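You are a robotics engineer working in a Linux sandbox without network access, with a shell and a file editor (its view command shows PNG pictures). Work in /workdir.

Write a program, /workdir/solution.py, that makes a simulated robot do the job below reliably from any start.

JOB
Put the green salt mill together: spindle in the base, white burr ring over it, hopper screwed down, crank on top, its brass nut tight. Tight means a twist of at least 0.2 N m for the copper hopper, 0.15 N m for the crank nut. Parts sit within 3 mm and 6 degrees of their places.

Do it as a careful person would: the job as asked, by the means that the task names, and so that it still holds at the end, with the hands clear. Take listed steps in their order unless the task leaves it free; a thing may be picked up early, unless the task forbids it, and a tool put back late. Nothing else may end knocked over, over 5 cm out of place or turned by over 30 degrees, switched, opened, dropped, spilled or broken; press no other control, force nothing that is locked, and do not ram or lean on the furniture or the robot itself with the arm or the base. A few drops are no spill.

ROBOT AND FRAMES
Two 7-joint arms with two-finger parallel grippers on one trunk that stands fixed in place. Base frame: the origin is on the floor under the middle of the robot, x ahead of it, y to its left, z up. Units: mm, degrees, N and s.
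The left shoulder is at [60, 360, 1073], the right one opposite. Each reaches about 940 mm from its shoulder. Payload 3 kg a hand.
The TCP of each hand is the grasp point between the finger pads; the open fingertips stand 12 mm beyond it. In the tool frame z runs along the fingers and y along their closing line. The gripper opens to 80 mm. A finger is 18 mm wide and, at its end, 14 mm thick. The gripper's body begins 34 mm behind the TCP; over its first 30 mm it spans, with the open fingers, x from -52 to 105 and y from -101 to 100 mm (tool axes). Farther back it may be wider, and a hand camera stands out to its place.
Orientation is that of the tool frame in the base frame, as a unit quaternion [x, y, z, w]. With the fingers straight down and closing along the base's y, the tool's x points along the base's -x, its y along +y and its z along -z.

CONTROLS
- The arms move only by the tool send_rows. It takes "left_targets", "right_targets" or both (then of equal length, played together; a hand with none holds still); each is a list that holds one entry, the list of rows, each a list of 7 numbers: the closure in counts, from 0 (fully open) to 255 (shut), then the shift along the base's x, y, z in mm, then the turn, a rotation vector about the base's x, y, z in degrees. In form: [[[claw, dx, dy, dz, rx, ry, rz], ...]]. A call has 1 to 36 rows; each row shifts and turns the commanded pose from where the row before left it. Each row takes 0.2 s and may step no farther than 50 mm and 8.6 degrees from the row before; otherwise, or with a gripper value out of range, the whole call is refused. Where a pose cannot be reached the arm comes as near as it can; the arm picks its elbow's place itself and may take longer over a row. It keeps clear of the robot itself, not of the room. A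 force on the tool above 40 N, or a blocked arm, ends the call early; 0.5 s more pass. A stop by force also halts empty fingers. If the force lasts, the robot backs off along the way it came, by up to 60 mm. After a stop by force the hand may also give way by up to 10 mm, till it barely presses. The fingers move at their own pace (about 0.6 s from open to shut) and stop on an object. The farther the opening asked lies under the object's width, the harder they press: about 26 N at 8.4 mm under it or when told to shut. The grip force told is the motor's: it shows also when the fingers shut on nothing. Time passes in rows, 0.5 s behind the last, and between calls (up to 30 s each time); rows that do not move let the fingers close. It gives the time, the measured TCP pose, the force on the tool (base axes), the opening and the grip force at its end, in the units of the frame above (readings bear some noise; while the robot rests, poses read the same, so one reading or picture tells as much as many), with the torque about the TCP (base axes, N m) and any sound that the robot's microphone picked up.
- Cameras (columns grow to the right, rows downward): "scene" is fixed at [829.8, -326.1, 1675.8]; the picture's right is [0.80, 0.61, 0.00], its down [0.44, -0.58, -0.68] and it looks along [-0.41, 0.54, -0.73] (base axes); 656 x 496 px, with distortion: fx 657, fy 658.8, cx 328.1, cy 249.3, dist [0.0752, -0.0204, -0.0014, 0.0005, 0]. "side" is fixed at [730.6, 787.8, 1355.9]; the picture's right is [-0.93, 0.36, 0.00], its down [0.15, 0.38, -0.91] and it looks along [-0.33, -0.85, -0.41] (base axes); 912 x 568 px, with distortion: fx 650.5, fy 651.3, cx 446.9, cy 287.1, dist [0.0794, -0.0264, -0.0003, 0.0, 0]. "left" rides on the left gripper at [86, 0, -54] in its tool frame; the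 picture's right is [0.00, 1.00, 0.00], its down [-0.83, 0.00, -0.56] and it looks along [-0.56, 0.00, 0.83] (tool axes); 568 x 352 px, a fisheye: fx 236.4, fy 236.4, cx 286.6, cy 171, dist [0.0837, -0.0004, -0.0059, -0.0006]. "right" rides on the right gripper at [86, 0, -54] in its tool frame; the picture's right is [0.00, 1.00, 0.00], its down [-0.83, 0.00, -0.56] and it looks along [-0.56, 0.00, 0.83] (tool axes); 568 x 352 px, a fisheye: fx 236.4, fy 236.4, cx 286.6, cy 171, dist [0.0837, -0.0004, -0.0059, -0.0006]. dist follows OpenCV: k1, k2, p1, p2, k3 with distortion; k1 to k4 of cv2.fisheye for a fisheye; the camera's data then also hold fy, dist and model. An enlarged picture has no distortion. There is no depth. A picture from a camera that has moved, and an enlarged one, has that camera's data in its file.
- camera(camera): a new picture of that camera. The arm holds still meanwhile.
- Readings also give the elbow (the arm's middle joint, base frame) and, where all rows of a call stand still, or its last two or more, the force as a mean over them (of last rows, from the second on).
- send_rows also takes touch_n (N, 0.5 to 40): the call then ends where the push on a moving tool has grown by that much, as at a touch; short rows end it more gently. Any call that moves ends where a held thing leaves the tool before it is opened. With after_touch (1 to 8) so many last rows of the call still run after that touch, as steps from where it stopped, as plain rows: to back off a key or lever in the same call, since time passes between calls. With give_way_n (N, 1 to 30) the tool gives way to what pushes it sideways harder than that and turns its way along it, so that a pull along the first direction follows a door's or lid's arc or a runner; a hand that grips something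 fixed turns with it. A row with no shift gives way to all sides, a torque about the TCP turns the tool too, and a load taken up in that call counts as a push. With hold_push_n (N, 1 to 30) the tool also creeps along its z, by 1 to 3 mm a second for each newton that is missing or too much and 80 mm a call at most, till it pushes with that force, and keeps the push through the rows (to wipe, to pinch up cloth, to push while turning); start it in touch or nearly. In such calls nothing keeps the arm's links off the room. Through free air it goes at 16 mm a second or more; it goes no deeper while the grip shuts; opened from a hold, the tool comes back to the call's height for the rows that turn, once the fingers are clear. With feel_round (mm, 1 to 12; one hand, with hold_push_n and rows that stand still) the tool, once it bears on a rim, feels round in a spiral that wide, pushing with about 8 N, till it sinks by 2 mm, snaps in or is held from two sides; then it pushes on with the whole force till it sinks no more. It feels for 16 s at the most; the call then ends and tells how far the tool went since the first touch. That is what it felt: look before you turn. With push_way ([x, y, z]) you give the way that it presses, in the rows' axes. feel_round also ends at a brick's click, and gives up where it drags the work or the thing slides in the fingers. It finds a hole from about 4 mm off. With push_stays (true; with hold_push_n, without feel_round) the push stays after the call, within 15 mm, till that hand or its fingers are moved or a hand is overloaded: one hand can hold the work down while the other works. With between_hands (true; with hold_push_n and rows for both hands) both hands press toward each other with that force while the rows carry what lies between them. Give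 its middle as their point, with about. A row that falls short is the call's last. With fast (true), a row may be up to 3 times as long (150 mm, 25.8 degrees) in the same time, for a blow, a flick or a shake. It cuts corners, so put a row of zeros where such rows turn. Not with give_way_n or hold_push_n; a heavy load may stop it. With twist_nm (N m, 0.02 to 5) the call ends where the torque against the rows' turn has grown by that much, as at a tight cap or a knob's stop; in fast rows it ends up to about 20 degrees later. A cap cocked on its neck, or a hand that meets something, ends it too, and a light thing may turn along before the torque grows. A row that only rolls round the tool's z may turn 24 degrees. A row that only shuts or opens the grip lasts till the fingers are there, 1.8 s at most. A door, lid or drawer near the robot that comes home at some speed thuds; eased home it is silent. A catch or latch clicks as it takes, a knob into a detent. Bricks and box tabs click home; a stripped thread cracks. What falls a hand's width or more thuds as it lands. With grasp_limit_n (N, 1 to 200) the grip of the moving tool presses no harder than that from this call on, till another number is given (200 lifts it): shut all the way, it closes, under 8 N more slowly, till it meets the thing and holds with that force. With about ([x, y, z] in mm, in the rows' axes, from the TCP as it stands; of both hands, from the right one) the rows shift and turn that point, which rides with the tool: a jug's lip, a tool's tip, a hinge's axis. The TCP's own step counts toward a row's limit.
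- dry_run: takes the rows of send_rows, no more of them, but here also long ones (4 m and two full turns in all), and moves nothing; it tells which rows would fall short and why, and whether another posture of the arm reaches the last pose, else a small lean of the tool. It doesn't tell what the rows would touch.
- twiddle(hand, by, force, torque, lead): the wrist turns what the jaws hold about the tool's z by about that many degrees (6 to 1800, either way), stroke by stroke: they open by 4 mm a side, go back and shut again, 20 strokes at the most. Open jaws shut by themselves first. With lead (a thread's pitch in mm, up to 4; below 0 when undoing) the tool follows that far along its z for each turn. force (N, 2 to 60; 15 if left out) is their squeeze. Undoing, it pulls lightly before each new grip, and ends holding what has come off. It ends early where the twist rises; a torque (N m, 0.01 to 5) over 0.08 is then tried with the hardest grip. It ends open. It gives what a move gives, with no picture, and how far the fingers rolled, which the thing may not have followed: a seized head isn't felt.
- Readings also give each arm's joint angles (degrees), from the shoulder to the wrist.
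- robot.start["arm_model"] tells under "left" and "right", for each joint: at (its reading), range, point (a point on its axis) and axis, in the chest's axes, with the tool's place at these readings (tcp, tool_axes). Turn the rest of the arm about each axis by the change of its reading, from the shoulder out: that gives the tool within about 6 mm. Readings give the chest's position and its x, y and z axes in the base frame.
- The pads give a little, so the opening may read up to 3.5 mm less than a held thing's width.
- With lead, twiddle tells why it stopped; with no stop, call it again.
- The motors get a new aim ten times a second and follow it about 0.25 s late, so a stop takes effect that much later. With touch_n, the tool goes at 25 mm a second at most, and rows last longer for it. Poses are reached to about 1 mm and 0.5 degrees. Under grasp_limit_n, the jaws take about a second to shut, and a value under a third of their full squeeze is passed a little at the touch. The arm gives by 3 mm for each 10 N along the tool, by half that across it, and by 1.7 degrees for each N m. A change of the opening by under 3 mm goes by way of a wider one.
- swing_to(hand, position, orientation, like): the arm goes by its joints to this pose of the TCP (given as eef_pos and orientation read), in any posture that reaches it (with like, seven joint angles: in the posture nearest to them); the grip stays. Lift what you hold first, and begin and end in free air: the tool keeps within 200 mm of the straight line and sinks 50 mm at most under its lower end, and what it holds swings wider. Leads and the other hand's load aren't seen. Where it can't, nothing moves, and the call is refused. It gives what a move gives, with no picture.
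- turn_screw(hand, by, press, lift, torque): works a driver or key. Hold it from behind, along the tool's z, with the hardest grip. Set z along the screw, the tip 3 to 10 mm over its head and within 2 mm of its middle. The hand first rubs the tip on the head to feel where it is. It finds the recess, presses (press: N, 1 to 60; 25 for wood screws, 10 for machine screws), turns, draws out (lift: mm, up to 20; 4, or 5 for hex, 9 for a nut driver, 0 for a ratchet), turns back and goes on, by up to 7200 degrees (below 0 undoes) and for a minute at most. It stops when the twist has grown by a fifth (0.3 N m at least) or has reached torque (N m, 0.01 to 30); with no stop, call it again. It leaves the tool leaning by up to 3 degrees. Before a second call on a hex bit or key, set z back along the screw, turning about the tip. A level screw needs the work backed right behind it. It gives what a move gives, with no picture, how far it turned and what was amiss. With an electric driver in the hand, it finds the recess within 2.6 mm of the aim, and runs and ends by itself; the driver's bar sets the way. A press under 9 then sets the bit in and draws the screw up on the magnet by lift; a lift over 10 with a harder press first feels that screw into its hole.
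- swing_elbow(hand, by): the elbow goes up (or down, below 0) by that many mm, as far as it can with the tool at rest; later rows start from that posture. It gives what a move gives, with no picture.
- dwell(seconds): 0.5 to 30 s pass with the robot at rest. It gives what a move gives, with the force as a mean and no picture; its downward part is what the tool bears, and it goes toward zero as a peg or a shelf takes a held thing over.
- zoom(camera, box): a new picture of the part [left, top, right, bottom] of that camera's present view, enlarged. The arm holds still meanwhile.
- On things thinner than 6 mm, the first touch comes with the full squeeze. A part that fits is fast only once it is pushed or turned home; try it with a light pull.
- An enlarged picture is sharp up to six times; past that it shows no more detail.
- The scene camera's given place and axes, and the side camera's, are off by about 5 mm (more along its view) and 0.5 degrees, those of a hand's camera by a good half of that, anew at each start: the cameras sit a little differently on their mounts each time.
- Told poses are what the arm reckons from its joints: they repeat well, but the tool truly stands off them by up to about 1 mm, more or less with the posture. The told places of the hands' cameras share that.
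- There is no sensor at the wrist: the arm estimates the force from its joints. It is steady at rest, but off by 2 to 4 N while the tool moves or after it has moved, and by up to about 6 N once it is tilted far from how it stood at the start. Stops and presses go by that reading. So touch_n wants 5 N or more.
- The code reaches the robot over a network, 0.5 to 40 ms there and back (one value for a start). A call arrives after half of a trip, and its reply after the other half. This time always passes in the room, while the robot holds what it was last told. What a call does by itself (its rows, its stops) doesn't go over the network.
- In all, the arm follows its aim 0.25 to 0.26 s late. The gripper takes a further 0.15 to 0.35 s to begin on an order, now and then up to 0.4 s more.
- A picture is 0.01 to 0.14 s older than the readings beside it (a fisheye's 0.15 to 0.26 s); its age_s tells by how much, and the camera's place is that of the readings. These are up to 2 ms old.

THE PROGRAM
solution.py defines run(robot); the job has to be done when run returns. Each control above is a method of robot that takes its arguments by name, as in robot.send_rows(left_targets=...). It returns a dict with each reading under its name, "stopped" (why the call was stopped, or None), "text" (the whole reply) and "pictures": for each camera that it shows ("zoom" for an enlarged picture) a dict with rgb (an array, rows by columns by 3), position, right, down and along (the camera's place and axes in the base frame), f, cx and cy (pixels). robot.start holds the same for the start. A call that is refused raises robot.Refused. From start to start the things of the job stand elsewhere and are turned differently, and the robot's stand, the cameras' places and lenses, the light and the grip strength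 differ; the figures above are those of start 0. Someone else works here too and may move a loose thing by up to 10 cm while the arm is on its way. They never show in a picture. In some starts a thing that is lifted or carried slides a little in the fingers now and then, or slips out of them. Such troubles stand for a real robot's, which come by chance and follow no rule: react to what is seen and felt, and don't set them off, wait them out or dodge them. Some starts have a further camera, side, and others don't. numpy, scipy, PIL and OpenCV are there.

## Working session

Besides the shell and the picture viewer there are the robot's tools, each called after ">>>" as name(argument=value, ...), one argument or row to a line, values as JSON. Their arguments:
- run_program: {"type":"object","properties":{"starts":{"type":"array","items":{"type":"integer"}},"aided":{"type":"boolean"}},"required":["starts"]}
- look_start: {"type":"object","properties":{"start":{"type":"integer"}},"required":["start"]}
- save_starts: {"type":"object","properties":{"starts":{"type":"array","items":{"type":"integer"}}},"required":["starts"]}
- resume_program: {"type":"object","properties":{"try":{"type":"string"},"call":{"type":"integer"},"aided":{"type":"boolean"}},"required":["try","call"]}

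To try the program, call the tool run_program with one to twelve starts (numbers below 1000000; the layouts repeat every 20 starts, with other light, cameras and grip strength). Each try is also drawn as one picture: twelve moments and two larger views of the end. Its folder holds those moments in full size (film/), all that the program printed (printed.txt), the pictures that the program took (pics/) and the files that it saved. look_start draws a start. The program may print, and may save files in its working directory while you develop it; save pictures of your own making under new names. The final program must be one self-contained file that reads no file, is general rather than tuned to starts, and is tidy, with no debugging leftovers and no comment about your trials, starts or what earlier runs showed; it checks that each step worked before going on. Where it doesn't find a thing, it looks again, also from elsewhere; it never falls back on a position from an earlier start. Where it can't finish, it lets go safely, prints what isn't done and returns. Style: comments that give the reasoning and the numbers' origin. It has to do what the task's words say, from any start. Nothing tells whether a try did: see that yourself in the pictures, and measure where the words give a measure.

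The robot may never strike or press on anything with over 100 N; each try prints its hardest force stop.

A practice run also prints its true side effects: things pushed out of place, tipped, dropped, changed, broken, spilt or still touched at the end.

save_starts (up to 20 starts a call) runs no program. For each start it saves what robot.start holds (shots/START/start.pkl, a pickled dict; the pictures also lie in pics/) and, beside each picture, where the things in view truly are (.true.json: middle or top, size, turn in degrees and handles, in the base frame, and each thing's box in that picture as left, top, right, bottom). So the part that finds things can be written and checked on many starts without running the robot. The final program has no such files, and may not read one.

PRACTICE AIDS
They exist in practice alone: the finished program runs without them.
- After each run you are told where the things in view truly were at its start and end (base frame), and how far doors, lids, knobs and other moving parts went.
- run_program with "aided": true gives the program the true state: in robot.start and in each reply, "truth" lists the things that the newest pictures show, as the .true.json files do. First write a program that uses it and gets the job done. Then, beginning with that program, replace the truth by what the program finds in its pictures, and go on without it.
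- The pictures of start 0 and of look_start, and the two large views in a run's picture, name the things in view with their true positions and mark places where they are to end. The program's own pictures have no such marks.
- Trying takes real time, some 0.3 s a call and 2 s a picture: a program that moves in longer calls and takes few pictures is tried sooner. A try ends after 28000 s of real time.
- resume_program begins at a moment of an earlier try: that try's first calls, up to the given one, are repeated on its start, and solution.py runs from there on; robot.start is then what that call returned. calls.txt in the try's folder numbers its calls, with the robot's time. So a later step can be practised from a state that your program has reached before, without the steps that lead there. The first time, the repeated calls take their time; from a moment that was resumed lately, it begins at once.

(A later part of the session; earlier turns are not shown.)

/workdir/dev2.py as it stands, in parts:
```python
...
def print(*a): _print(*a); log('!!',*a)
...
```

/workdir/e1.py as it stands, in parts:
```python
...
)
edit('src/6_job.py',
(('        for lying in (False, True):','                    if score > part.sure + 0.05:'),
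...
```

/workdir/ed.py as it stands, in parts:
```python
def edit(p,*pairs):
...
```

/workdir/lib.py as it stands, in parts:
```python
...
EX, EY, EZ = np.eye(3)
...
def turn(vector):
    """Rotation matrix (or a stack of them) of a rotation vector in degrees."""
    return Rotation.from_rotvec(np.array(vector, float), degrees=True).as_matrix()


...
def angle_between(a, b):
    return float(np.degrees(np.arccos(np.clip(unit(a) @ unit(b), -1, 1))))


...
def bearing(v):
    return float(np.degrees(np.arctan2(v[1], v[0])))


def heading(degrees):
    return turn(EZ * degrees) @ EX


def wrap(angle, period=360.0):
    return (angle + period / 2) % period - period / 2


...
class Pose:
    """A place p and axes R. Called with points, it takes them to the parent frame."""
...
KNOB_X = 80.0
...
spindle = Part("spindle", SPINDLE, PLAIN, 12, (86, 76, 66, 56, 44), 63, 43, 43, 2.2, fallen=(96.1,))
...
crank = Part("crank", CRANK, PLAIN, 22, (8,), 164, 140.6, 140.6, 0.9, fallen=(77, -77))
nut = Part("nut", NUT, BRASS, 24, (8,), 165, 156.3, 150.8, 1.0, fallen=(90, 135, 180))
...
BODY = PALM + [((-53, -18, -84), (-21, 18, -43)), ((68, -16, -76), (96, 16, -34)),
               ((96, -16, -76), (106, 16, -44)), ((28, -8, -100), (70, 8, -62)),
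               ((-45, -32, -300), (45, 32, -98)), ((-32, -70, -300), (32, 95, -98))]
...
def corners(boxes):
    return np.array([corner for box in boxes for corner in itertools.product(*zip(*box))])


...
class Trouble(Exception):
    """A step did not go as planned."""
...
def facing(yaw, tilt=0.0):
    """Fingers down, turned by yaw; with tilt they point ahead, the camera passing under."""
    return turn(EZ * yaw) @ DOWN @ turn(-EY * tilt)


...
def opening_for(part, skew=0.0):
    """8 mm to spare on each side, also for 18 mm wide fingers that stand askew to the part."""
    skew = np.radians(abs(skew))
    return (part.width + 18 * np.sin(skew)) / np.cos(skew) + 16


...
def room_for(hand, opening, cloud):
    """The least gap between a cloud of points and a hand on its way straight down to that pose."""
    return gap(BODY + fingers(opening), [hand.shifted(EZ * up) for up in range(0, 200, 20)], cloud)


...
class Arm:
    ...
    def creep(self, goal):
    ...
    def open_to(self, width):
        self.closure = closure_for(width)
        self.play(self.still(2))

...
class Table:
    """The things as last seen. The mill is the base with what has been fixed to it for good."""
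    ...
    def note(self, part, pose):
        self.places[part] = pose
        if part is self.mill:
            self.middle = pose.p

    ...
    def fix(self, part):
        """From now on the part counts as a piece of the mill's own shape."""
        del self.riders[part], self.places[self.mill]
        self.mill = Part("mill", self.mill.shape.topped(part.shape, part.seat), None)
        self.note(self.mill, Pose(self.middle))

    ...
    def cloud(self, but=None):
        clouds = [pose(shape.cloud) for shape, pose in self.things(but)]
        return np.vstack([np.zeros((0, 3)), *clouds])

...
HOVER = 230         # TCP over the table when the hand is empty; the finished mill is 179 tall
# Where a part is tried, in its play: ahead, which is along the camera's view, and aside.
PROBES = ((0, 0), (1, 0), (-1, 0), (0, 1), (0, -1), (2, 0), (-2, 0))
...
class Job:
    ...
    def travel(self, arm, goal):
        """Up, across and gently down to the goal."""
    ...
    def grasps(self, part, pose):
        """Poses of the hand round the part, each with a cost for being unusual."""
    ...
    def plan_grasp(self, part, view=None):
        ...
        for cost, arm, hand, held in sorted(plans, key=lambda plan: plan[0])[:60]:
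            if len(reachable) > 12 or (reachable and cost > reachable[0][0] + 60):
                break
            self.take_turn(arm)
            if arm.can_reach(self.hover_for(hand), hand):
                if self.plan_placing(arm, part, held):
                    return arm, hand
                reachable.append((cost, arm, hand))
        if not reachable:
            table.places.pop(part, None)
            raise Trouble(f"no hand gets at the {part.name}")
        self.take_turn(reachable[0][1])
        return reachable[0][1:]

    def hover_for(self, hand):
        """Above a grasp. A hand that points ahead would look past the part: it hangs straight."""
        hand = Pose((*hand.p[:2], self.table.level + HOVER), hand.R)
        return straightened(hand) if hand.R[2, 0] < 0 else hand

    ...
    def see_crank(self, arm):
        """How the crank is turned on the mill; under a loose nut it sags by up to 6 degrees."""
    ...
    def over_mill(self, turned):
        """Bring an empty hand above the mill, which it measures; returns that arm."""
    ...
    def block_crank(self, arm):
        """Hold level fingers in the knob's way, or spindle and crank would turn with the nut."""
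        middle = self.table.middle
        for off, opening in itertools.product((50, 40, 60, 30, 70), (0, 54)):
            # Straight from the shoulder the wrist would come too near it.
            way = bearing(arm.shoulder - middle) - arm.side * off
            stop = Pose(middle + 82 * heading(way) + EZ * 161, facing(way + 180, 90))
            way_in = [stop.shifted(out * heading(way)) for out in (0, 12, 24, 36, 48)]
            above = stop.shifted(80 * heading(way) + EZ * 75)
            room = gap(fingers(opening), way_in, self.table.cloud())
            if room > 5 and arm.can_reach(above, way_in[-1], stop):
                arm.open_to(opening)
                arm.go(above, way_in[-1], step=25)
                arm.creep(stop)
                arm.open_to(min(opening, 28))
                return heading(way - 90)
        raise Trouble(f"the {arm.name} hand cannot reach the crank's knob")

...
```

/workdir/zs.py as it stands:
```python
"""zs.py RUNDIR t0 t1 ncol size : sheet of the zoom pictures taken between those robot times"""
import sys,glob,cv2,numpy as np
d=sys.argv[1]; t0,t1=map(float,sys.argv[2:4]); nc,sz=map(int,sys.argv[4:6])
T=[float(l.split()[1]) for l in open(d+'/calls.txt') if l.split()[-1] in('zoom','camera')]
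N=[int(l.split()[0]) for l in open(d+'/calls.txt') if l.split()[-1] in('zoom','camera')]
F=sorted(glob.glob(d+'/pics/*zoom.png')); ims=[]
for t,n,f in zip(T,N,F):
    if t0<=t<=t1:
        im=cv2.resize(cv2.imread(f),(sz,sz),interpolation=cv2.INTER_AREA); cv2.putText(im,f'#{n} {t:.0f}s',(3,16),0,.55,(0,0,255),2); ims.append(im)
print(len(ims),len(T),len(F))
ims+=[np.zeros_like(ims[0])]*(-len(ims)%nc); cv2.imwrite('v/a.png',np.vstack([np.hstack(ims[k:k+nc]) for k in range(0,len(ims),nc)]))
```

View /workdir/runs/082_start138/film.png

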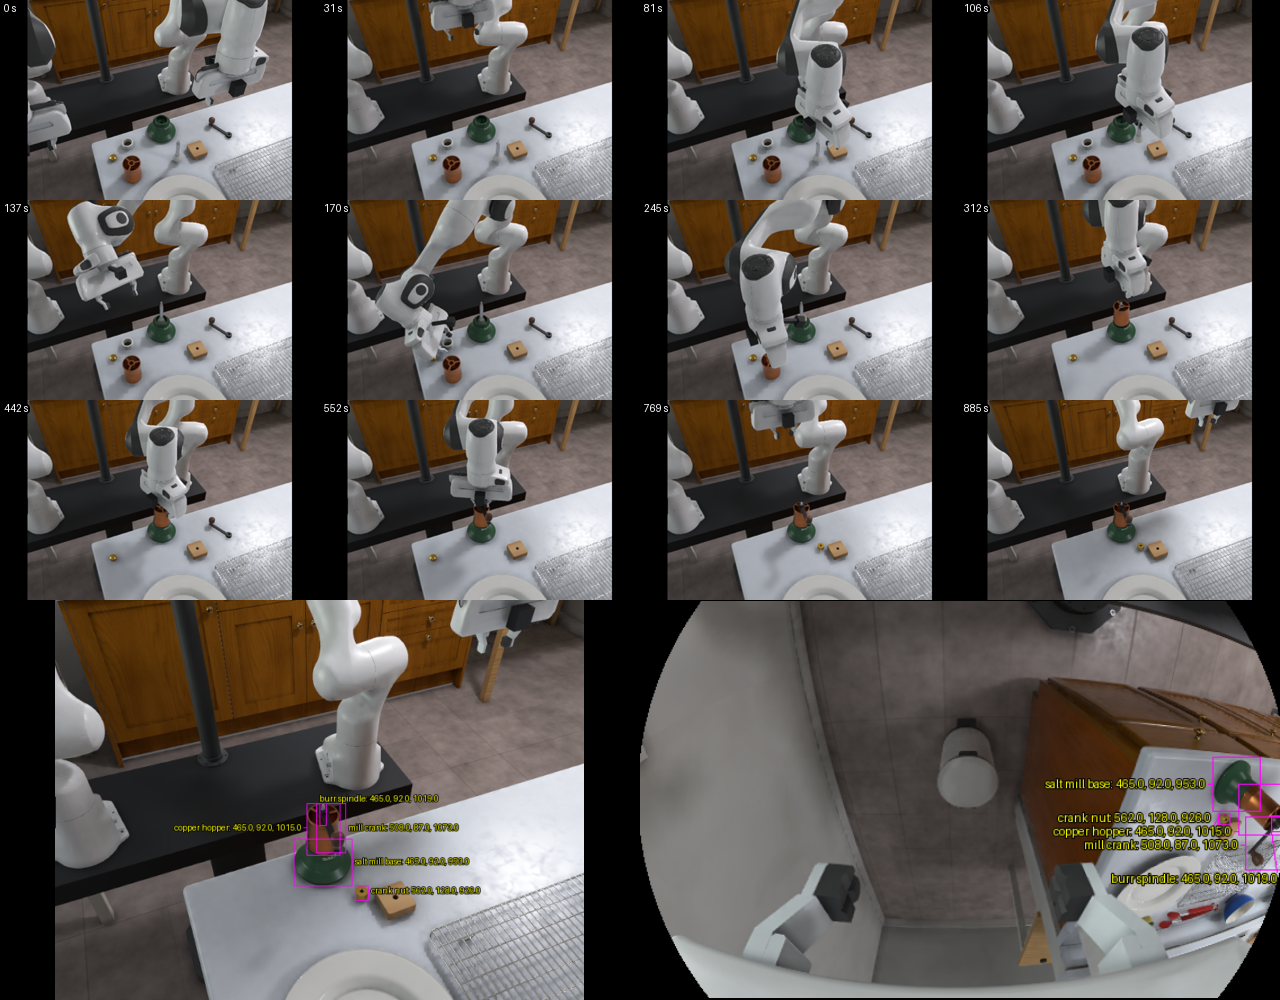

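```bash
cd /workdir; tail -150 runs/082_start138/calls.txt | awk '{printf "%s:%s:%s  ", $1,$2,$NF}'; echo; sed -n 1,110p src/1_geometry.py
```

```text
331:610.1:dry_run  332:610.2:dry_run  333:611.7:send_rows  334:612.4:send_rows  335:613.7:dwell  336:613.7:zoom  337:615.2:zoom  338:620.4:dry_run  339:620.4:dry_run  340:621.3:send_rows  341:624.6:send_rows  342:625.4:send_rows  343:626.7:dwell  344:626.7:zoom  345:627.4:dry_run  346:627.4:dry_run  347:634.7:send_rows  348:636.0:dwell  349:636.0:zoom  350:637.8:send_rows  351:639.1:send_rows  352:640.4:dwell  353:641.6:send_rows  354:642.9:dwell  355:644.0:send_rows  356:645.3:dwell  357:646.4:send_rows  358:647.7:dwell  359:648.8:send_rows  360:650.1:dwell  361:651.8:send_rows  362:653.1:send_rows  363:654.6:send_rows  364:655.8:send_rows  365:655.8:dry_run  366:663.5:send_rows  367:666.8:send_rows  368:669.7:send_rows  369:671.0:dwell  370:672.3:send_rows  371:672.7:dry_run  372:672.8:dry_run  373:674.3:send_rows  374:676.4:send_rows  375:677.5:send_rows  376:678.8:dwell  377:678.8:zoom  378:680.4:zoom  379:688.0:send_rows  380:688.0:dry_run  381:691.3:send_rows  382:692.6:dwell  383:692.6:zoom  384:692.6:zoom  385:703.3:dry_run  386:705.4:send_rows  387:706.7:dwell  388:706.7:zoom  389:706.7:zoom  390:707.4:zoom  391:712.0:dwell  392:712.0:dry_run  393:714.1:send_rows  394:715.4:dwell  395:715.4:zoom  396:715.4:zoom  397:725.4:dry_run  398:727.5:send_rows  399:728.8:dwell  400:728.8:zoom  401:728.9:zoom  402:729.6:zoom  403:733.1:dry_run  404:735.2:send_rows  405:736.6:dwell  406:736.6:zoom  407:736.6:zoom  408:747.1:dry_run  409:749.2:send_rows  410:750.5:dwell  411:750.5:zoom  412:750.5:zoom  413:751.2:zoom  414:754.6:dry_run  415:756.7:send_rows  416:758.0:dwell  417:758.0:zoom  418:758.0:zoom  419:768.6:dry_run  420:770.7:send_rows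  421:772.0:dwell  422:772.0:zoom  423:772.0:zoom  424:772.7:zoom  425:776.0:dry_run  426:778.1:send_rows  427:779.5:dwell  428:779.5:zoom  429:779.5:zoom  430:790.1:dry_run  431:792.2:send_rows  432:793.5:dwell  433:793.5:zoom  434:793.6:zoom  435:794.3:zoom  436:797.6:dry_run  437:799.7:send_rows  438:801.0:dwell  439:801.0:zoom  440:801.0:zoom  441:811.5:dry_run  442:813.6:send_rows  443:814.9:dwell  444:814.9:zoom  445:814.9:zoom  446:815.6:zoom  447:819.0:dry_run  448:821.1:send_rows  449:822.4:dwell  450:822.4:zoom  451:822.4:zoom  452:832.7:dry_run  453:834.8:send_rows  454:836.1:dwell  455:836.1:zoom  456:836.1:zoom  457:836.8:zoom  458:840.2:dry_run  459:842.3:send_rows  460:843.6:dwell  461:843.6:zoom  462:843.7:zoom  463:853.9:dry_run  464:856.0:send_rows  465:857.3:dwell  466:857.3:zoom  467:857.3:zoom  468:858.0:zoom  469:861.3:dry_run  470:863.4:send_rows  471:864.8:dwell  472:864.8:zoom  473:864.8:zoom  474:874.7:dry_run  475:876.9:send_rows  476:878.2:dwell  477:878.2:zoom  478:878.2:zoom  479:878.9:zoom  480:884.8:send_rows  
# ---------------------------------------------------------------------------
# Poses
# ---------------------------------------------------------------------------

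def unit(v):
    v = np.asarray(v, float)
    return v / np.maximum(np.linalg.norm(v, axis=-1, keepdims=True), 1e-9)


def turn(vector):
    """Rotation matrix (or a stack of them) of a rotation vector in degrees."""
    return Rotation.from_rotvec(np.array(vector, float), degrees=True).as_matrix()


def turn_of(matrix):
    return Rotation.from_matrix(matrix).as_rotvec(degrees=True)


def angle_between(a, b):
    return float(np.degrees(np.arccos(np.clip(unit(a) @ unit(b), -1, 1))))


def swing(a, b):
    """The shortest rotation that takes direction a to direction b."""
    return turn(unit(np.cross(a, b)) * angle_between(a, b))


def bearing(v):
    return float(np.degrees(np.arctan2(v[1], v[0])))


def heading(degrees):
    return turn(EZ * degrees) @ EX


def wrap(angle, period=360.0):
    return (angle + period / 2) % period - period / 2


def apart(a, b):
    """Distance seen from above."""
    return float(np.hypot(a[0] - b[0], a[1] - b[1]))


class Pose:
    """A place p and axes R. Called with points, it takes them to the parent frame."""

    def __init__(self, p=(0, 0, 0), R=np.eye(3)):
        self.p, self.R = np.array(p, float), np.array(R, float)

    def __call__(self, points):
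        return np.asarray(points, float) @ self.R.T + self.p

    def __matmul__(self, other):
        return Pose(self(other.p), self.R @ other.R)

    def inverse(self):
        return Pose(-self.R.T @ self.p, self.R.T)

    def shifted(self, by):
        return Pose(self.p + by, self.R)

    def turned(self, vector, about):
        R = turn(vector)
        return Pose(R @ (self.p - about) + about, R @ self.R)

    @property
    def axis(self):
        return self.R[:, 2]


def raised(pose, height):
    """The pose at that height, if it is lower."""
    return pose.shifted(EZ * max(0, height - pose.p[2]))


def distance(a, b):
    return float(np.linalg.norm(a.p - b.p))


def turn_between(a, b):
    return float(np.linalg.norm(turn_of(a.R @ b.R.T)))


# ---------------------------------------------------------------------------
# What the parts look like (mm; each in its own frame, z up from its foot).
# All sizes were measured from enlarged hand camera pictures.
# ---------------------------------------------------------------------------

class Shape:
    """A thing as the edges that a camera sees of it.

    bodies: (x, outline) of solids of revolution; they hide what is behind them
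    rims:   (x, radius, z) of circular edges
    flanks: (x, r0, z0, r1, z1) of cylinders and cones, seen by their two sides
    lines:  (from, to) of straight edges
    boxes:  (low corner, high corner) of further solids
    """
    CELL = 0.125

    def __init__(self, bodies=(), rims=(), flanks=(), lines=(), boxes=()):
        self.bodies, self.rims, self.flanks = list(bodies), list(rims), list(flanks)
        self.boxes = boxes
        self.sections = [(x, self._filled(outline)) for x, outline in bodies]
        self.cloud = self._surface()
        points, tangents = [np.zeros((0, 3))], [np.zeros((0, 3))]
        for x, r, z in rims:
            a = np.linspace(0, 2 * np.pi, int(np.clip(4 * r, 12, 100)), endpoint=False)
            points.append(np.c_[x + r * np.cos(a), r * np.sin(a), z + 0 * a])
            tangents.append(np.c_[-np.sin(a), np.cos(a), 0 * a])
```

```bash
cd /workdir && cat > feas.py <<'EOF'
from lib import *
def setup(yaw,nutp,blk=True):
    j=Job.__new__(Job); t=j.table=Table(); t.note(t.mill,Pose((465,92,918)))
    t.riders[spindle]=Pose(EZ*spindle.seat)
    for p in (ring,hopper): t.riders[p]=None; t.fix(p)
    t.riders[crank]=Pose(EZ*crank.seat,turn(EZ*yaw)@turn(EY*5))
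    if blk: t.places[block]=Pose((597,175,918))
    t.places[nut]=Pose((*nutp,918)); return j,t
def count(j,t):
    pose,others=t.places[nut],t.cloud(but=nut); out=[]
    for hand,c in j.grasps(nut,pose):
        room=min(room_for(hand,opening_for(nut),others),hand(corners(BODY))[:,2].min()-t.level)
        if room>=2.5: out.append((round(room,1),round(bearing(-hand.R[:,0])),round(angle_between(hand.axis,-EZ))))
    return len(out),sorted(out)[::-1][:5]
for yaw in (-6,-60,-100,110,200): print(yaw,count(*setup(yaw,(562,128))))
for r in (68,75,85,95,110): print('r',r,count(*setup(180,(465+r,92),False)))
EOF
python3 feas.py
```

```text
-6 (1, [(3.1, -90, 27)])
-60 (17, [(18.9, -120, 0), (15.1, -135, 0), (13.2, 75, 15), (11.5, 60, 15), (9.8, -150, 0)])
-100 (18, [(19.3, 60, 15), (18.9, -120, 0), (18.0, 60, 0), (15.1, -135, 0), (13.2, 75, 15)])
110 (15, [(19.1, 60, 15), (15.1, -135, 0), (10.9, 60, 0), (10.9, -120, 0), (9.8, -150, 0)])
200 (18, [(19.3, 60, 15), (18.9, -120, 0), (18.0, 60, 0), (15.1, -135, 0), (13.2, 75, 15)])
r 68 (4, [(np.float64(3.2), 0, 50), (np.float64(3.1), 180, 27), (3.0, 15, 50), (3.0, -15, 50)])
r 75 (11, [(7.0, 180, 15), (4.7, 165, 15), (4.7, -165, 15), (np.float64(3.2), 15, 50), (np.float64(3.2), 0, 50)])
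r 85 (24, [(16.9, 180, 15), (14.2, 165, 15), (14.2, -165, 15), (10.5, 0, 42), (8.6, 150, 15)])
r 95 (61, [(np.float64(23.5), 180, 15), (np.float64(23.5), 165, 15), (np.float64(23.5), -165, 15), (17.7, 150, 15), (17.7, -150, 15)])
r 110 (67, [(25.0, 180, 0), (25.0, 45, 15), (25.0, -45, 15), (24.3, 150, 0), (24.3, -150, 0)])
```

```bash
cd /workdir && python3 - <<'EOF'
from ed import edit
edit('src/6_job.py',
("""        if not reachable:
            table.places.pop(part, None)
""","""        if not reachable:
            if part in table.places and crank in self.done:
                self.swing_crank(pose.p)
            table.places.pop(part, None)
"""),
("""    def hover_for(self, hand):
""",'''    def swing_crank(self, away_from):
        """Push the crank round on the mill: its knob may bar the way down to a fallen nut."""
        table, arm = self.table, self.over_mill(0)
        if not self.see_crank(arm):
            raise Trouble("the crank cannot be made out")
        now = bearing(table.riders[crank].R[:, 0])
        by = np.clip(wrap(bearing(table.middle - away_from) - now), -100, 100)
        if abs(by) < 20:
            return
        # Fingers that stand loosely on both sides of the knob can neither lift nor cock it.
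        arcs = [[Pose(table.middle + KNOB_X * heading(way) + EZ * KNOB_Z, facing(way + back))
                 for way in np.linspace(now, now + by, 7)] for back in (0, 180)]
        arc = min(arcs, key=lambda arc: max(map(arm.effort, arc)))
        arm.open_to(36)
        self.travel(arm, arc[0])
        for hand in arc[1:]:
            arm.creep(hand)
        self.see_crank(self.over_mill(0))

    def hover_for(self, hand):
'''),
("stop = Pose(middle + 82 * heading(way) + EZ * 161,","stop = Pose(middle + 82 * heading(way) + EZ * KNOB_Z,"),
("""# Where a part is tried""","""KNOB_Z = 161        # the thick part of the crank's knob over the table, once it is on the mill
# Where a part is tried"""))
EOF
./build.sh dev2.py res.py; python3 -c "import solution"; awk 'length>100' lib.py
```

```text
(no output)
```

>>> resume_program(
  try="runs/082_start138",
  call=391,
  aided=true,
)

```text
start 138: the program ran to its end; ended at 1443 s after 354 calls; force stops 0; side effects: none; picture: runs/083_start138/film.png
truly, at the start (base frame, mm): salt mill base middle [465.0, 92.0, 953.0], turned 114.0 degrees; burr spindle middle [603.0, 93.0, 976.0], turned -106.0 degrees; burr ring middle [479.0, -47.0, 929.0], turned -78.0 degrees; mill crank middle [542.0, 304.0, 937.0], turned -156.0 degrees; copper hopper middle [600.0, -65.0, 955.0], turned -156.0 degrees; crank nut middle [513.0, -109.0, 926.0], turned 85.0 degrees; spindle block middle [597.0, 175.0, 928.0], turned -90.0 degrees; cooling rack middle [805.0, 390.0, 927.0], turned -90.0 degrees; dinner plate middle [795.0, 30.0, 930.0], turned -90.0 degrees; end drawer middle [625.0, 78.0, 770.0], slid to 0.0 (shut 0.0, open 400.0)
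truly, at the end (base frame, mm): salt mill base middle [465.0, 92.0, 953.0], turned 93.0 degrees; burr spindle middle [465.0, 91.0, 1019.0], turned 179.0 degrees; burr ring middle [465.0, 92.0, 985.0], turned -127.0 degrees; mill crank middle [490.0, 59.0, 1077.0], turned -53.0 degrees; copper hopper middle [465.0, 92.0, 1015.0], turned 91.0 degrees; crank nut middle [465.0, 91.0, 1077.0], turned 1.0 degrees
truly, parts that move: end drawer slides from 0 (shut) to 400 (open) mm: 0 at the start, 0 to 0 on the way, 0 at the end; linen drawer slides from 0 (shut) to 400 (open) mm: 0 at the start, 0 to 0 on the way, 0 at the end
nut: no hand gets at the nut
nut: as it is held, the nut cannot be brought to the mill
nut: the hand stopped short of the nut
nut: as it is held, the nut cannot be brought to the mill
The mill is together.
```

```bash
cd /workdir; grep -v "fit#\|cand \|truth" runs/083_start138/log.txt | cut -c1-175 | head -110
```

```text
done ['spindle', 'burr ring', 'hopper', 'crank']
[713.0 cpu 1] recover
[720.9 cpu 1] go_to_lookout
    ident wooden block [598.7, 174.0, 918.0] ax[0.0, 0.0] up yaw90.4 s=0.71 TRUE 0
[724.7 cpu 16] mount nut
[724.7 cpu 16] pick nut
[724.7 cpu 16] go_to_lookout
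[724.7 cpu 26] go_to_lookout
    ident nut [562.8, 126.2, 935.0] ax[-0.0, -0.0] down yaw-27.8 s=0.86 TRUE 180
[753.0 cpu 29] plan_grasp nut
    [768.5] left send_rows {'touch_n': 10} -> [545.2, 83.1, 1078.9] yaw -6 tilt 0 w=35.8 gf=0.1 F=[-0.5, -0.8, -0.4] Tz=0.13 | 
    [770.2] left send_rows {'touch_n': 10} -> [539.6, 60.3, 1078.7] yaw -23 tilt 0 w=35.8 gf=0.5 F=[-0.4, -1.4, -1.1] Tz=0.12 | 
    [771.9] left send_rows {'touch_n': 10} -> [527.0, 40.4, 1078.8] yaw -40 tilt 0 w=35.8 gf=0.1 F=[-0.6, -1.0, -0.7] Tz=0.05 | 
    [773.6] left send_rows {'touch_n': 10} -> [509.6, 24.7, 1078.4] yaw -56 tilt 0 w=35.8 gf=0.2 F=[0.0, 0.2, 0.2] Tz=0.14 | 
    [775.3] left send_rows {'touch_n': 10} -> [488.7, 14.7, 1078.8] yaw -73 tilt 0 w=35.8 gf=0.1 F=[0.6, 0.3, 0.3] Tz=0.03 | 
    [777.0] left send_rows {'touch_n': 10} -> [466.2, 12.1, 1079.1] yaw -90 tilt 0 w=35.8 gf=0.5 F=[-0.4, 0.4, -0.4] Tz=0.17 | 
    [778.8] left send_rows {'touch_n': 10} -> [443.4, 14.6, 1078.8] yaw -106 tilt 0 w=35.8 gf=0.0 F=[1.8, -0.5, 1.7] Tz=0.12 | 
!! nut: no hand gets at the nut
[783.3 cpu 34] recover
[783.3 cpu 34] pick nut
[783.3 cpu 34] go_to_lookout
[789.9 cpu 46] go_to_lookout
    ident nut [563.2, 126.3, 934.4] ax[-0.0, -0.0] down yaw-27.7 s=0.84 TRUE 180
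[804.8 cpu 48] plan_grasp nut
    -> left [563.4, 127.2, 933.0] yaw -105 tilt 15
[818.9 cpu 51] plan_grasp nut
    -> left [561.1, 128.3, 933.0] yaw -105 tilt 15
    [837.4] left send_rows {'touch_n': 10} -> [560.8, 127.3, 970.1] yaw -105 tilt 15 w=80.0 gf=0.1 F=[-0.6, -2.2, -0.5] Tz=0.11 | 
    [841.9] left send_rows {'touch_n': 10} -> [561.3, 127.7, 953.9] yaw -105 tilt 15 w=40.0 gf=0.0 F=[-1.2, -1.5, -0.2] Tz=0.22 | 
    [847.1] left send_rows {'touch_n': 7} -> [562.7, 128.4, 935.7] yaw -105 tilt 15 w=40.0 gf=0.0 F=[-1.6, -1.4, 1.3] Tz=0.09 | 
    [848.2] left send_rows {'touch_n': 7} -> [563.0, 128.6, 933.2] yaw -105 tilt 15 w=40.0 gf=0.0 F=[-1.7, -0.8, 1.2] Tz=0.08 | 
    [849.7] left send_rows {'grasp_limit_n': 200} -> [563.1, 128.6, 933.3] yaw -105 tilt 15 w=23.2 gf=31.2 F=[-2.1, -0.2, 0.7] Tz=0.13 | 
    [850.8] left send_rows {'touch_n': 10} -> [562.6, 128.4, 947.9] yaw -105 tilt 15 w=23.2 gf=30.5 F=[0.4, -0.7, -2.3] Tz=-0.14 | 
[850.8 cpu 54] insert left
!! nut: as it is held, the nut cannot be brought to the mill
[850.8 cpu 54] recover
[861.2 cpu 54] put_down left
[861.2 cpu 54] see_held left
    held [-0.9, 0.1, -1.4] ax[15.1, 0.1] up yaw101.8
  HELD nut true-est [-0.4, -1.0, 0.1] true-prior [0.8, -0.6, 0.5] tilt true 180 est 179.9
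    [878.6] left send_rows {'touch_n': 8} -> [510.1, 289.6, 1066.1] yaw -150 tilt 49 w=23.2 gf=30.7 F=[0.0, 0.6, 1.2] Tz=0.03 | 
    [886.3] left send_rows {'touch_n': 8} -> [509.7, 289.4, 957.9] yaw -150 tilt 49 w=23.2 gf=31.3 F=[-1.0, -0.3, 1.0] Tz=0.15 | 
    [888.8] left send_rows {'touch_n': 8} -> [509.9, 289.3, 933.6] yaw -150 tilt 49 w=23.2 gf=31.5 F=[0.6, 0.1, 0.1] Tz=0.26 | stopped in row 10 (left hand): the force on the 
[890.1 cpu 57] pick nut
[890.1 cpu 57] plan_grasp nut
    -> left [516.8, 293.1, 934.0] yaw 30 tilt -42
    [903.7] left send_rows {'touch_n': 10} -> [517.5, 292.4, 1147.5] yaw 30 tilt 42 w=80.0 gf=0.1 F=[-1.5, -0.5, 1.1] Tz=0.11 | 
    ident nut [530.7, 302.7, 934.4] ax[0.0, -0.0] down yaw31.2 s=0.81 TRUE 180
[905.0 cpu 60] plan_grasp nut
    -> left [531.4, 300.1, 933.7] yaw -75 tilt -50
    [923.3] left send_rows {'touch_n': 10} -> [532.3, 299.5, 994.3] yaw -75 tilt 50 w=80.0 gf=0.0 F=[-1.7, -0.5, 2.7] Tz=-0.15 | 
    [924.9] left send_rows {'touch_n': 10} -> [532.6, 299.2, 969.8] yaw -75 tilt 50 w=80.0 gf=0.2 F=[-2.7, 0.2, -0.7] Tz=-0.11 | 
    [929.3] left send_rows {'touch_n': 10} -> [529.8, 301.2, 950.9] yaw -75 tilt 50 w=40.0 gf=0.0 F=[-1.3, 0.0, 2.6] Tz=-0.03 | 
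    [941.5] left send_rows {'touch_n': 7} -> [531.1, 301.5, 937.4] yaw -75 tilt 50 w=40.0 gf=0.0 F=[-1.9, 0.3, 1.5] Tz=-0.22 | the left forearm leant on something, up to 18 N
    [943.3] left send_rows {'touch_n': 7} -> [531.7, 301.5, 936.4] yaw -75 tilt 50 w=40.0 gf=0.2 F=[-2.9, -1.3, 0.6] Tz=-0.31 | the left forearm leant on something, up to 42 N
!! nut: the hand stopped short of the nut
[943.3 cpu 63] recover
    [944.6] left dwell {'seconds': 0.8} -> [531.7, 301.5, 936.5] yaw -75 tilt 50 w=40.0 gf=0.1 F=[-2.7, -1.4, 0.5] Tz=-0.3 | the left forearm leant on something, up to 9 N / h
    [948.3] left send_rows {} -> [530.8, 301.0, 1173.8] yaw -75 tilt 50 w=40.0 gf=0.1 F=[-2.2, 0.6, 0.6] Tz=-0.25 | the left forearm leant on something, up to 9 N / hardest pr
[948.3 cpu 63] pick nut
[948.3 cpu 63] plan_grasp nut
    -> left [528.5, 301.3, 933.1] yaw -120 tilt -42
    [951.7] left send_rows {} -> [530.9, 301.0, 1173.6] yaw -75 tilt 50 w=80.0 gf=0.0 F=[-2.2, 1.4, 0.8] Tz=-0.23 | hardest press of base, trunk or arm so far: 42 N / stops so
    [953.8] left send_rows {} -> [527.8, 301.0, 1173.4] yaw -120 tilt 42 w=80.0 gf=0.1 F=[-0.4, 0.2, 1.0] Tz=0.23 | hardest press of base, trunk or arm so far: 42 N / stops so
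    [955.5] left send_rows {'touch_n': 10} -> [528.1, 300.8, 1146.8] yaw -120 tilt 42 w=80.0 gf=0.1 F=[-0.9, 1.5, 1.8] Tz=0.11 | hardest press of base, trunk or arm so far: 42
    [956.8] left dwell {'seconds': 0.8} -> [528.0, 300.8, 1147.0] yaw -120 tilt 42 w=80.0 gf=0.0 F=[-1.2, 1.5, 1.6] Tz=0.08 | hardest press of base, trunk or arm so far: 42 N 
[956.8 cpu 66] plan_grasp nut
    [960.8] left send_rows {} -> [527.8, 301.2, 1164.1] yaw -120 tilt 42 w=80.0 gf=0.0 F=[-2.3, -0.8, 2.7] Tz=0.03 | hardest press of base, trunk or arm so far: 42 N / stops s
    [965.0] left send_rows {} -> [329.7, 499.1, 1226.6] yaw 0 tilt 0 w=80.0 gf=0.1 F=[-0.9, -2.4, 1.3] Tz=0.31 | hardest press of base, trunk or arm so far: 42 N / stops so fa
    -> left [530.6, 302.2, 933.7] yaw -30 tilt -50
    [967.8] left send_rows {} -> [530.2, 301.0, 1173.8] yaw -30 tilt 50 w=80.0 gf=0.0 F=[-2.5, 0.3, 0.6] Tz=-0.23 | hardest press of base, trunk or arm so far: 42 N / stops so
    [975.5] left send_rows {'touch_n': 10} -> [530.2, 301.5, 993.7] yaw -30 tilt 50 w=80.0 gf=0.1 F=[-1.0, 0.3, 1.3] Tz=-0.18 | hardest press of base, trunk or arm so far: 42 
    [977.0] left send_rows {'touch_n': 10} -> [530.2, 301.5, 968.6] yaw -30 tilt 50 w=80.0 gf=0.0 F=[-1.7, -1.7, 0.8] Tz=-0.17 | hardest press of base, trunk or arm so far: 42
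    [978.3] left dwell {'seconds': 0.8} -> [530.2, 301.5, 968.8] yaw -30 tilt 50 w=80.0 gf=0.1 F=[-1.2, -1.3, 0.8] Tz=-0.1 | hardest press of base, trunk or arm so far: 42 N /
    [980.1] left send_rows {} -> [530.2, 301.4, 968.8] yaw -30 tilt 50 w=40.0 gf=0.1 F=[-0.9, -1.2, 0.4] Tz=-0.11 | hardest press of base, trunk or arm so far: 42 N / stops so
    [981.4] left send_rows {'touch_n': 10} -> [532.0, 301.1, 952.4] yaw -30 tilt 50 w=40.0 gf=0.0 F=[-2.0, 0.1, 1.0] Tz=-0.05 | hardest press of base, trunk or arm so far: 42 
    [982.7] left dwell {'seconds': 0.8} -> [532.0, 301.2, 952.5] yaw -30 tilt 50 w=40.0 gf=0.0 F=[-2.1, -0.5, 1.2] Tz=-0.08 | hardest press of base, trunk or arm so far: 42 N 
    [983.9] left send_rows {} -> [532.0, 301.1, 952.5] yaw -30 tilt 50 w=40.0 gf=0.0 F=[-1.1, 0.8, 2.0] Tz=-0.05 | hardest press of base, trunk or arm so far: 42 N / stops so 
    [985.1] left dwell {'seconds': 0.8} -> [532.1, 301.1, 952.7] yaw -30 tilt 50 w=40.0 gf=0.0 F=[-1.1, 0.8, 1.6] Tz=-0.06 | hardest press of base, trunk or arm so far: 42 N /
    [986.3] left send_rows {} -> [532.1, 301.0, 952.1] yaw -30 tilt 50 w=40.0 gf=0.0 F=[-2.9, -0.9, 0.8] Tz=-0.19 | hardest press of base, trunk or arm so far: 42 N / stops so
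    [987.6] left dwell {'seconds': 0.8} -> [532.2, 301.1, 952.1] yaw -30 tilt 50 w=40.0 gf=0.0 F=[-2.8, -1.1, 0.9] Tz=-0.23 | hardest press of base, trunk or arm so far: 42 N 
    [988.7] left send_rows {} -> [531.7, 301.3, 952.8] yaw -30 tilt 50 w=40.0 gf=0.0 F=[-2.2, -0.1, 1.6] Tz=0.08 | hardest press of base, trunk or arm so far: 42 N / stops so 
    [990.0] left dwell {'seconds': 0.8} -> [531.6, 301.4, 953.0] yaw -30 tilt 50 w=40.0 gf=0.1 F=[-2.2, -0.2, 1.1] Tz=0.03 | hardest press of base, trunk or arm so far: 42 N /
    [991.1] left send_rows {} -> [531.7, 301.5, 953.5] yaw -30 tilt 50 w=40.0 gf=0.0 F=[-1.8, -1.0, 0.0] Tz=-0.07 | hardest press of base, trunk or arm so far: 42 N / stops so
    [992.4] left dwell {'seconds': 0.8} -> [531.6, 301.3, 953.5] yaw -30 tilt 50 w=40.0 gf=0.1 F=[-1.7, -0.5, -0.5] Tz=-0.03 | hardest press of base, trunk or arm so far: 42 N
    [993.7] left send_rows {'touch_n': 7} -> [531.1, 301.6, 937.8] yaw -30 tilt 50 w=40.0 gf=0.0 F=[-1.2, 0.3, 0.4] Tz=-0.04 | hardest press of base, trunk or arm so far: 42 N
    [994.8] left send_rows {'touch_n': 7} -> [530.9, 301.6, 935.1] yaw -30 tilt 50 w=40.0 gf=0.1 F=[-1.4, 0.7, 0.0] Tz=0.05 | hardest press of base, trunk or arm so far: 42 N 
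    [996.5] left send_rows {'grasp_limit_n': 200} -> [530.9, 301.6, 935.1] yaw -30 tilt 50 w=23.2 gf=30.9 F=[-1.4, 0.8, 0.0] Tz=0.04 | hardest press of base, trunk or arm so f
    [997.6] left send_rows {'touch_n': 10} -> [531.7, 301.5, 949.4] yaw -30 tilt 50 w=23.2 gf=31.0 F=[-1.3, 1.3, -0.8] Tz=0.0 | hardest press of base, trunk or arm so far: 42 
[997.6 cpu 69] insert left
!! nut: as it is held, the nut cannot be brought to the mill
[997.6 cpu 69] recover
    [999.0] left dwell {'seconds': 0.8} -> [531.6, 301.6, 949.4] yaw -30 tilt 50 w=23.2 gf=31.4 F=[-1.9, 1.7, -1.0] Tz=0.03 | hardest press of base, trunk or arm so far: 42 N 
    [1006.7] left send_rows {} -> [531.6, 301.8, 1123.4] yaw -30 tilt 50 w=23.2 gf=30.8 F=[-1.5, -1.5, -1.7] Tz=-0.28 | hardest press of base, trunk or arm so far: 42 N / stop
    [1009.6] left send_rows {} -> [531.5, 301.8, 1174.6] yaw -30 tilt 50 w=23.2 gf=30.9 F=[-2.8, -0.7, -1.0] Tz=-0.15 | hardest press of base, trunk or arm so far: 42 N / stop
[1009.6 cpu 69] put_down left
[1009.6 cpu 69] see_held left
    [1010.9] left dwell {'seconds': 0.8} -> [531.5, 301.8, 1174.6] yaw -30 tilt 50 w=23.2 gf=30.8 F=[-3.0, -0.5, -0.8] Tz=-0.16 | hardest press of base, trunk or arm so far: 4
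    held [0.3, 0.2, 2.4] ax[-50.0, -0.0] up yaw109.5
  HELD nut true-est [-0.8, 0.0, 1.2] true-prior [-1.2, -0.3, -0.1] tilt true 179 est 179.7
    [1017.0] left send_rows {} -> [510.1, 249.6, 1175.4] yaw -60 tilt 26 w=23.2 gf=30.8 F=[-0.4, -0.5, -1.1] Tz=0.32 | hardest press of base, trunk or arm so far: 42 N / stops
    [1018.9] left send_rows {'touch_n': 10} -> [510.3, 249.5, 1142.3] yaw -60 tilt 26 w=23.2 gf=30.7 F=[0.2, -1.1, -0.7] Tz=0.1 | hardest press of base, trunk or arm so far: 4
    [1026.6] left send_rows {'touch_n': 8} -> [510.4, 249.6, 1033.9] yaw -60 tilt 26 w=23.2 gf=30.8 F=[-0.8, -1.2, -0.3] Tz=0.21 | hardest press of base, trunk or arm so far: 
    [1034.3] left send_rows {'touch_n': 8} -> [510.7, 249.9, 934.1] yaw -60 tilt 26 w=23.2 gf=31.2 F=[-1.1, 0.5, -0.6] Tz=0.15 | hardest press of base, trunk or arm so far: 42
    [1035.6] left send_rows {} -> [510.6, 249.9, 934.0] yaw -60 tilt 26 w=40.2 gf=0.1 F=[-1.0, 0.2, -0.2] Tz=0.16 | hardest press of base, trunk or arm so far: 42 N / stops so
[1035.6 cpu 72] pick nut
[1035.6 cpu 72] plan_grasp nut
    -> left [516.0, 241.1, 933.9] yaw -60 tilt -30
    [1037.5] left send_rows {} -> [510.6, 249.9, 934.0] yaw -60 tilt 26 w=80.0 gf=0.0 F=[-1.4, -0.1, -0.2] Tz=0.19 | hardest press of base, trunk or arm so far: 42 N / stops s
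    [1040.8] left send_rows {} -> [509.8, 249.6, 1147.9] yaw -60 tilt 26 w=80.0 gf=0.0 F=[0.2, -1.2, 1.0] Tz=0.14 | hardest press of base, trunk or arm so far: 42 N / stops so
```

View /workdir/runs/083_start138/film.png

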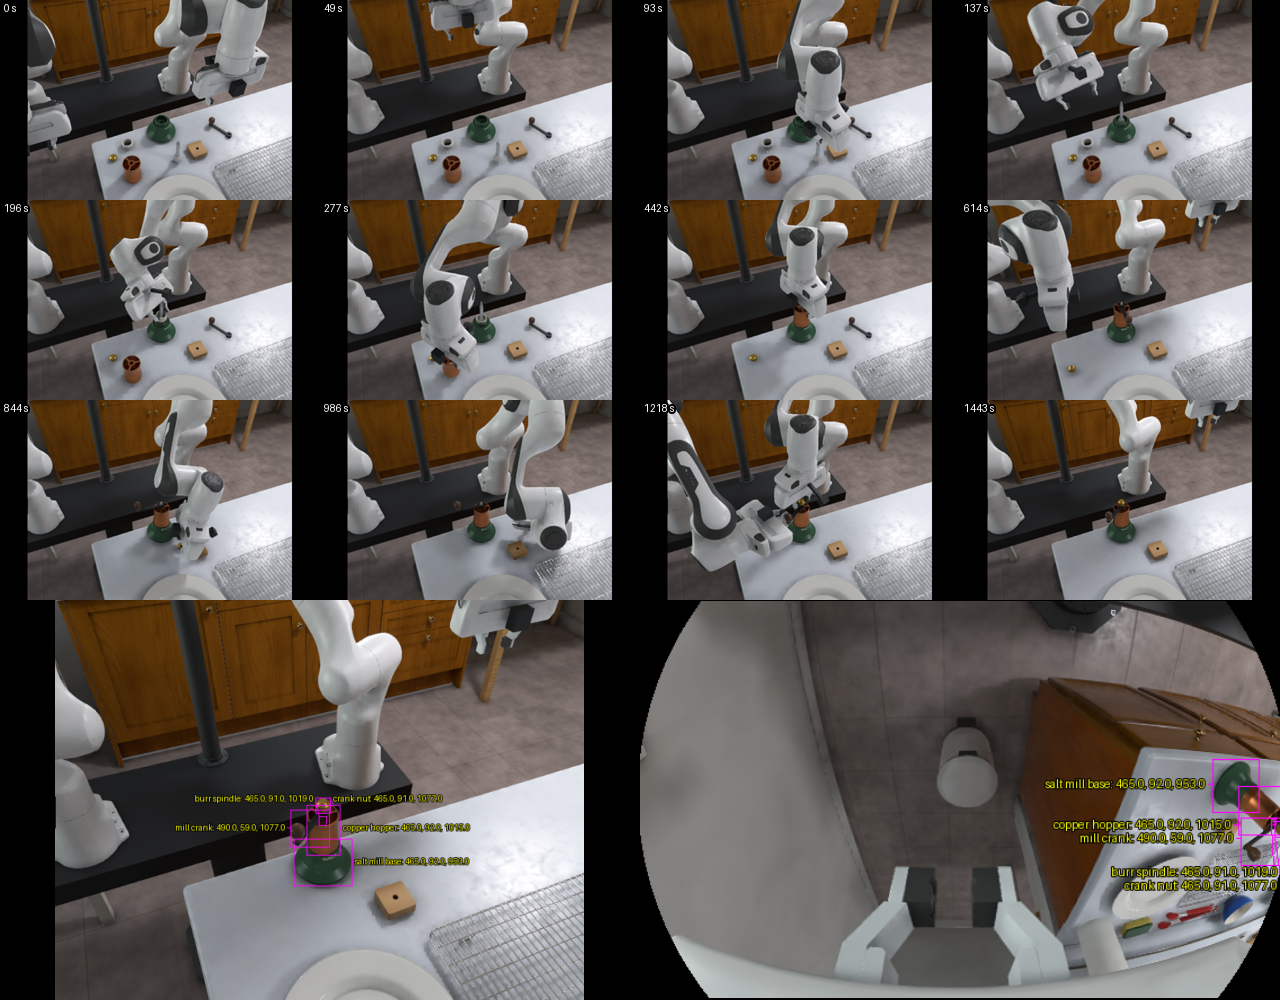

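```bash
cd /workdir && grep -h -c "" /dev/null; grep "leant on" runs/*/log.txt | cut -c1-260 | awk -F: '{n[$1]++; if(n[$1]<=2) print}' | head -30; echo; grep -h "\-> left\|-> right" runs/0[5-8]*/log.txt | awk '$NF<=-50' | sort | uniq -c | head -30; ls runs/083_start138/film; python3 zs.py runs/083_start138 900 946 4 400
```

```text
0
runs/054_start40/log.txt:    [109.9] left send_rows {'touch_n': 8} -> [509.4, 448.0, 942.6] yaw -59 tilt 55 w=38.9 gf=35.8 F=[-3.1, -1.0, 0.2] Tz=-0.42 | the left forearm leant on something, up to 47 N / hardest press of base, trunk or arm so far: 47 N / stops
runs/054_start40/log.txt:    [111.2] left send_rows {} -> [509.8, 447.6, 942.3] yaw -60 tilt 55 w=55.9 gf=0.1 F=[-2.8, -1.0, 0.5] Tz=-0.28 | the left forearm leant on something, up to 9 N / hardest press of base, trunk or arm so far: 47 N / stops so far: 1
runs/083_start138/log.txt:    [941.5] left send_rows {'touch_n': 7} -> [531.1, 301.5, 937.4] yaw -75 tilt 50 w=40.0 gf=0.0 F=[-1.9, 0.3, 1.5] Tz=-0.22 | the left forearm leant on something, up to 18 N
runs/083_start138/log.txt:    [943.3] left send_rows {'touch_n': 7} -> [531.7, 301.5, 936.4] yaw -75 tilt 50 w=40.0 gf=0.2 F=[-2.9, -1.3, 0.6] Tz=-0.31 | the left forearm leant on something, up to 42 N / hardest press of base, trunk or arm so far: 42 N / stops

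      1     -> left [404.3, -136.5, 949.1] yaw -113 tilt -50
      1     -> left [404.6, -138.9, 949.1] yaw -97 tilt -50
      1     -> left [436.2, 39.8, 933.9] yaw -120 tilt -50
      1     -> left [440.1, 41.4, 933.9] yaw -15 tilt -50
      1     -> left [443.8, 159.4, 933.6] yaw -159 tilt -50
      1     -> left [444.1, 158.9, 931.8] yaw -160 tilt -50
      1     -> left [444.8, 160.9, 932.9] yaw -159 tilt -50
      1     -> left [472.3, 30.9, 934.2] yaw -105 tilt -50
      1     -> left [472.8, 30.8, 934.2] yaw -135 tilt -50
      1     -> left [530.6, 302.2, 933.7] yaw -30 tilt -50
      1     -> left [531.4, 300.1, 933.7] yaw -75 tilt -50
      1     -> right [524.3, -99.0, 947.0] yaw 162 tilt -50
      1     -> right [524.4, -102.3, 946.8] yaw 165 tilt -50
      1     -> right [524.5, -101.3, 946.8] yaw 164 tilt -50
      1     -> right [524.9, -98.2, 946.9] yaw 161 tilt -50
      1     -> right [525.0, -100.7, 948.3] yaw 162 tilt -50
      1     -> right [525.1, -104.3, 948.3] yaw 164 tilt -50
      1     -> right [525.9, -103.1, 948.3] yaw 162 tilt -50
      1     -> right [525.9, -97.3, 948.3] yaw 158 tilt -50
      1     -> right [525.9, -98.7, 948.3] yaw 162 tilt -50
      1     -> right [526.1, -95.6, 948.3] yaw 157 tilt -50
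      1     -> right [526.1, -98.3, 946.5] yaw 161 tilt -50
      1     -> right [526.2, -100.5, 946.4] yaw 163 tilt -50
      1     -> right [526.3, -103.7, 946.3] yaw 165 tilt -50
      1     -> right [526.3, -95.5, 948.3] yaw 157 tilt -50
      1     -> right [526.3, -96.9, 948.3] yaw 157 tilt -50
      1     -> right [526.3, -99.7, 948.3] yaw 159 tilt -50
      1     -> right [526.4, -104.1, 946.5] yaw 166 tilt -50
      1     -> right [526.4, -96.8, 947.4] yaw 160 tilt -50
      1     -> right [526.5, -101.7, 948.3] yaw 161 tilt -50
00_0s.png
01_49s.png
02_93s.png
03_137s.png
04_196s.png
05_277s.png
06_442s.png
07_614s.png
08_844s.png
09_986s.png
10_1218s.png
11_1443s.png
0 102 41Traceback (most recent call last):
  File "/workdir/zs.py", line 11, in <module>
    ims+=[np.zeros_like(ims[0])]*(-len(ims)%nc); cv2.imwrite('v/a.png',np.vstack([np.hstack(ims[k:k+nc]) for k in range(0,len(ims),nc)]))
                        ~~~^^^
IndexError: list index out of range
```

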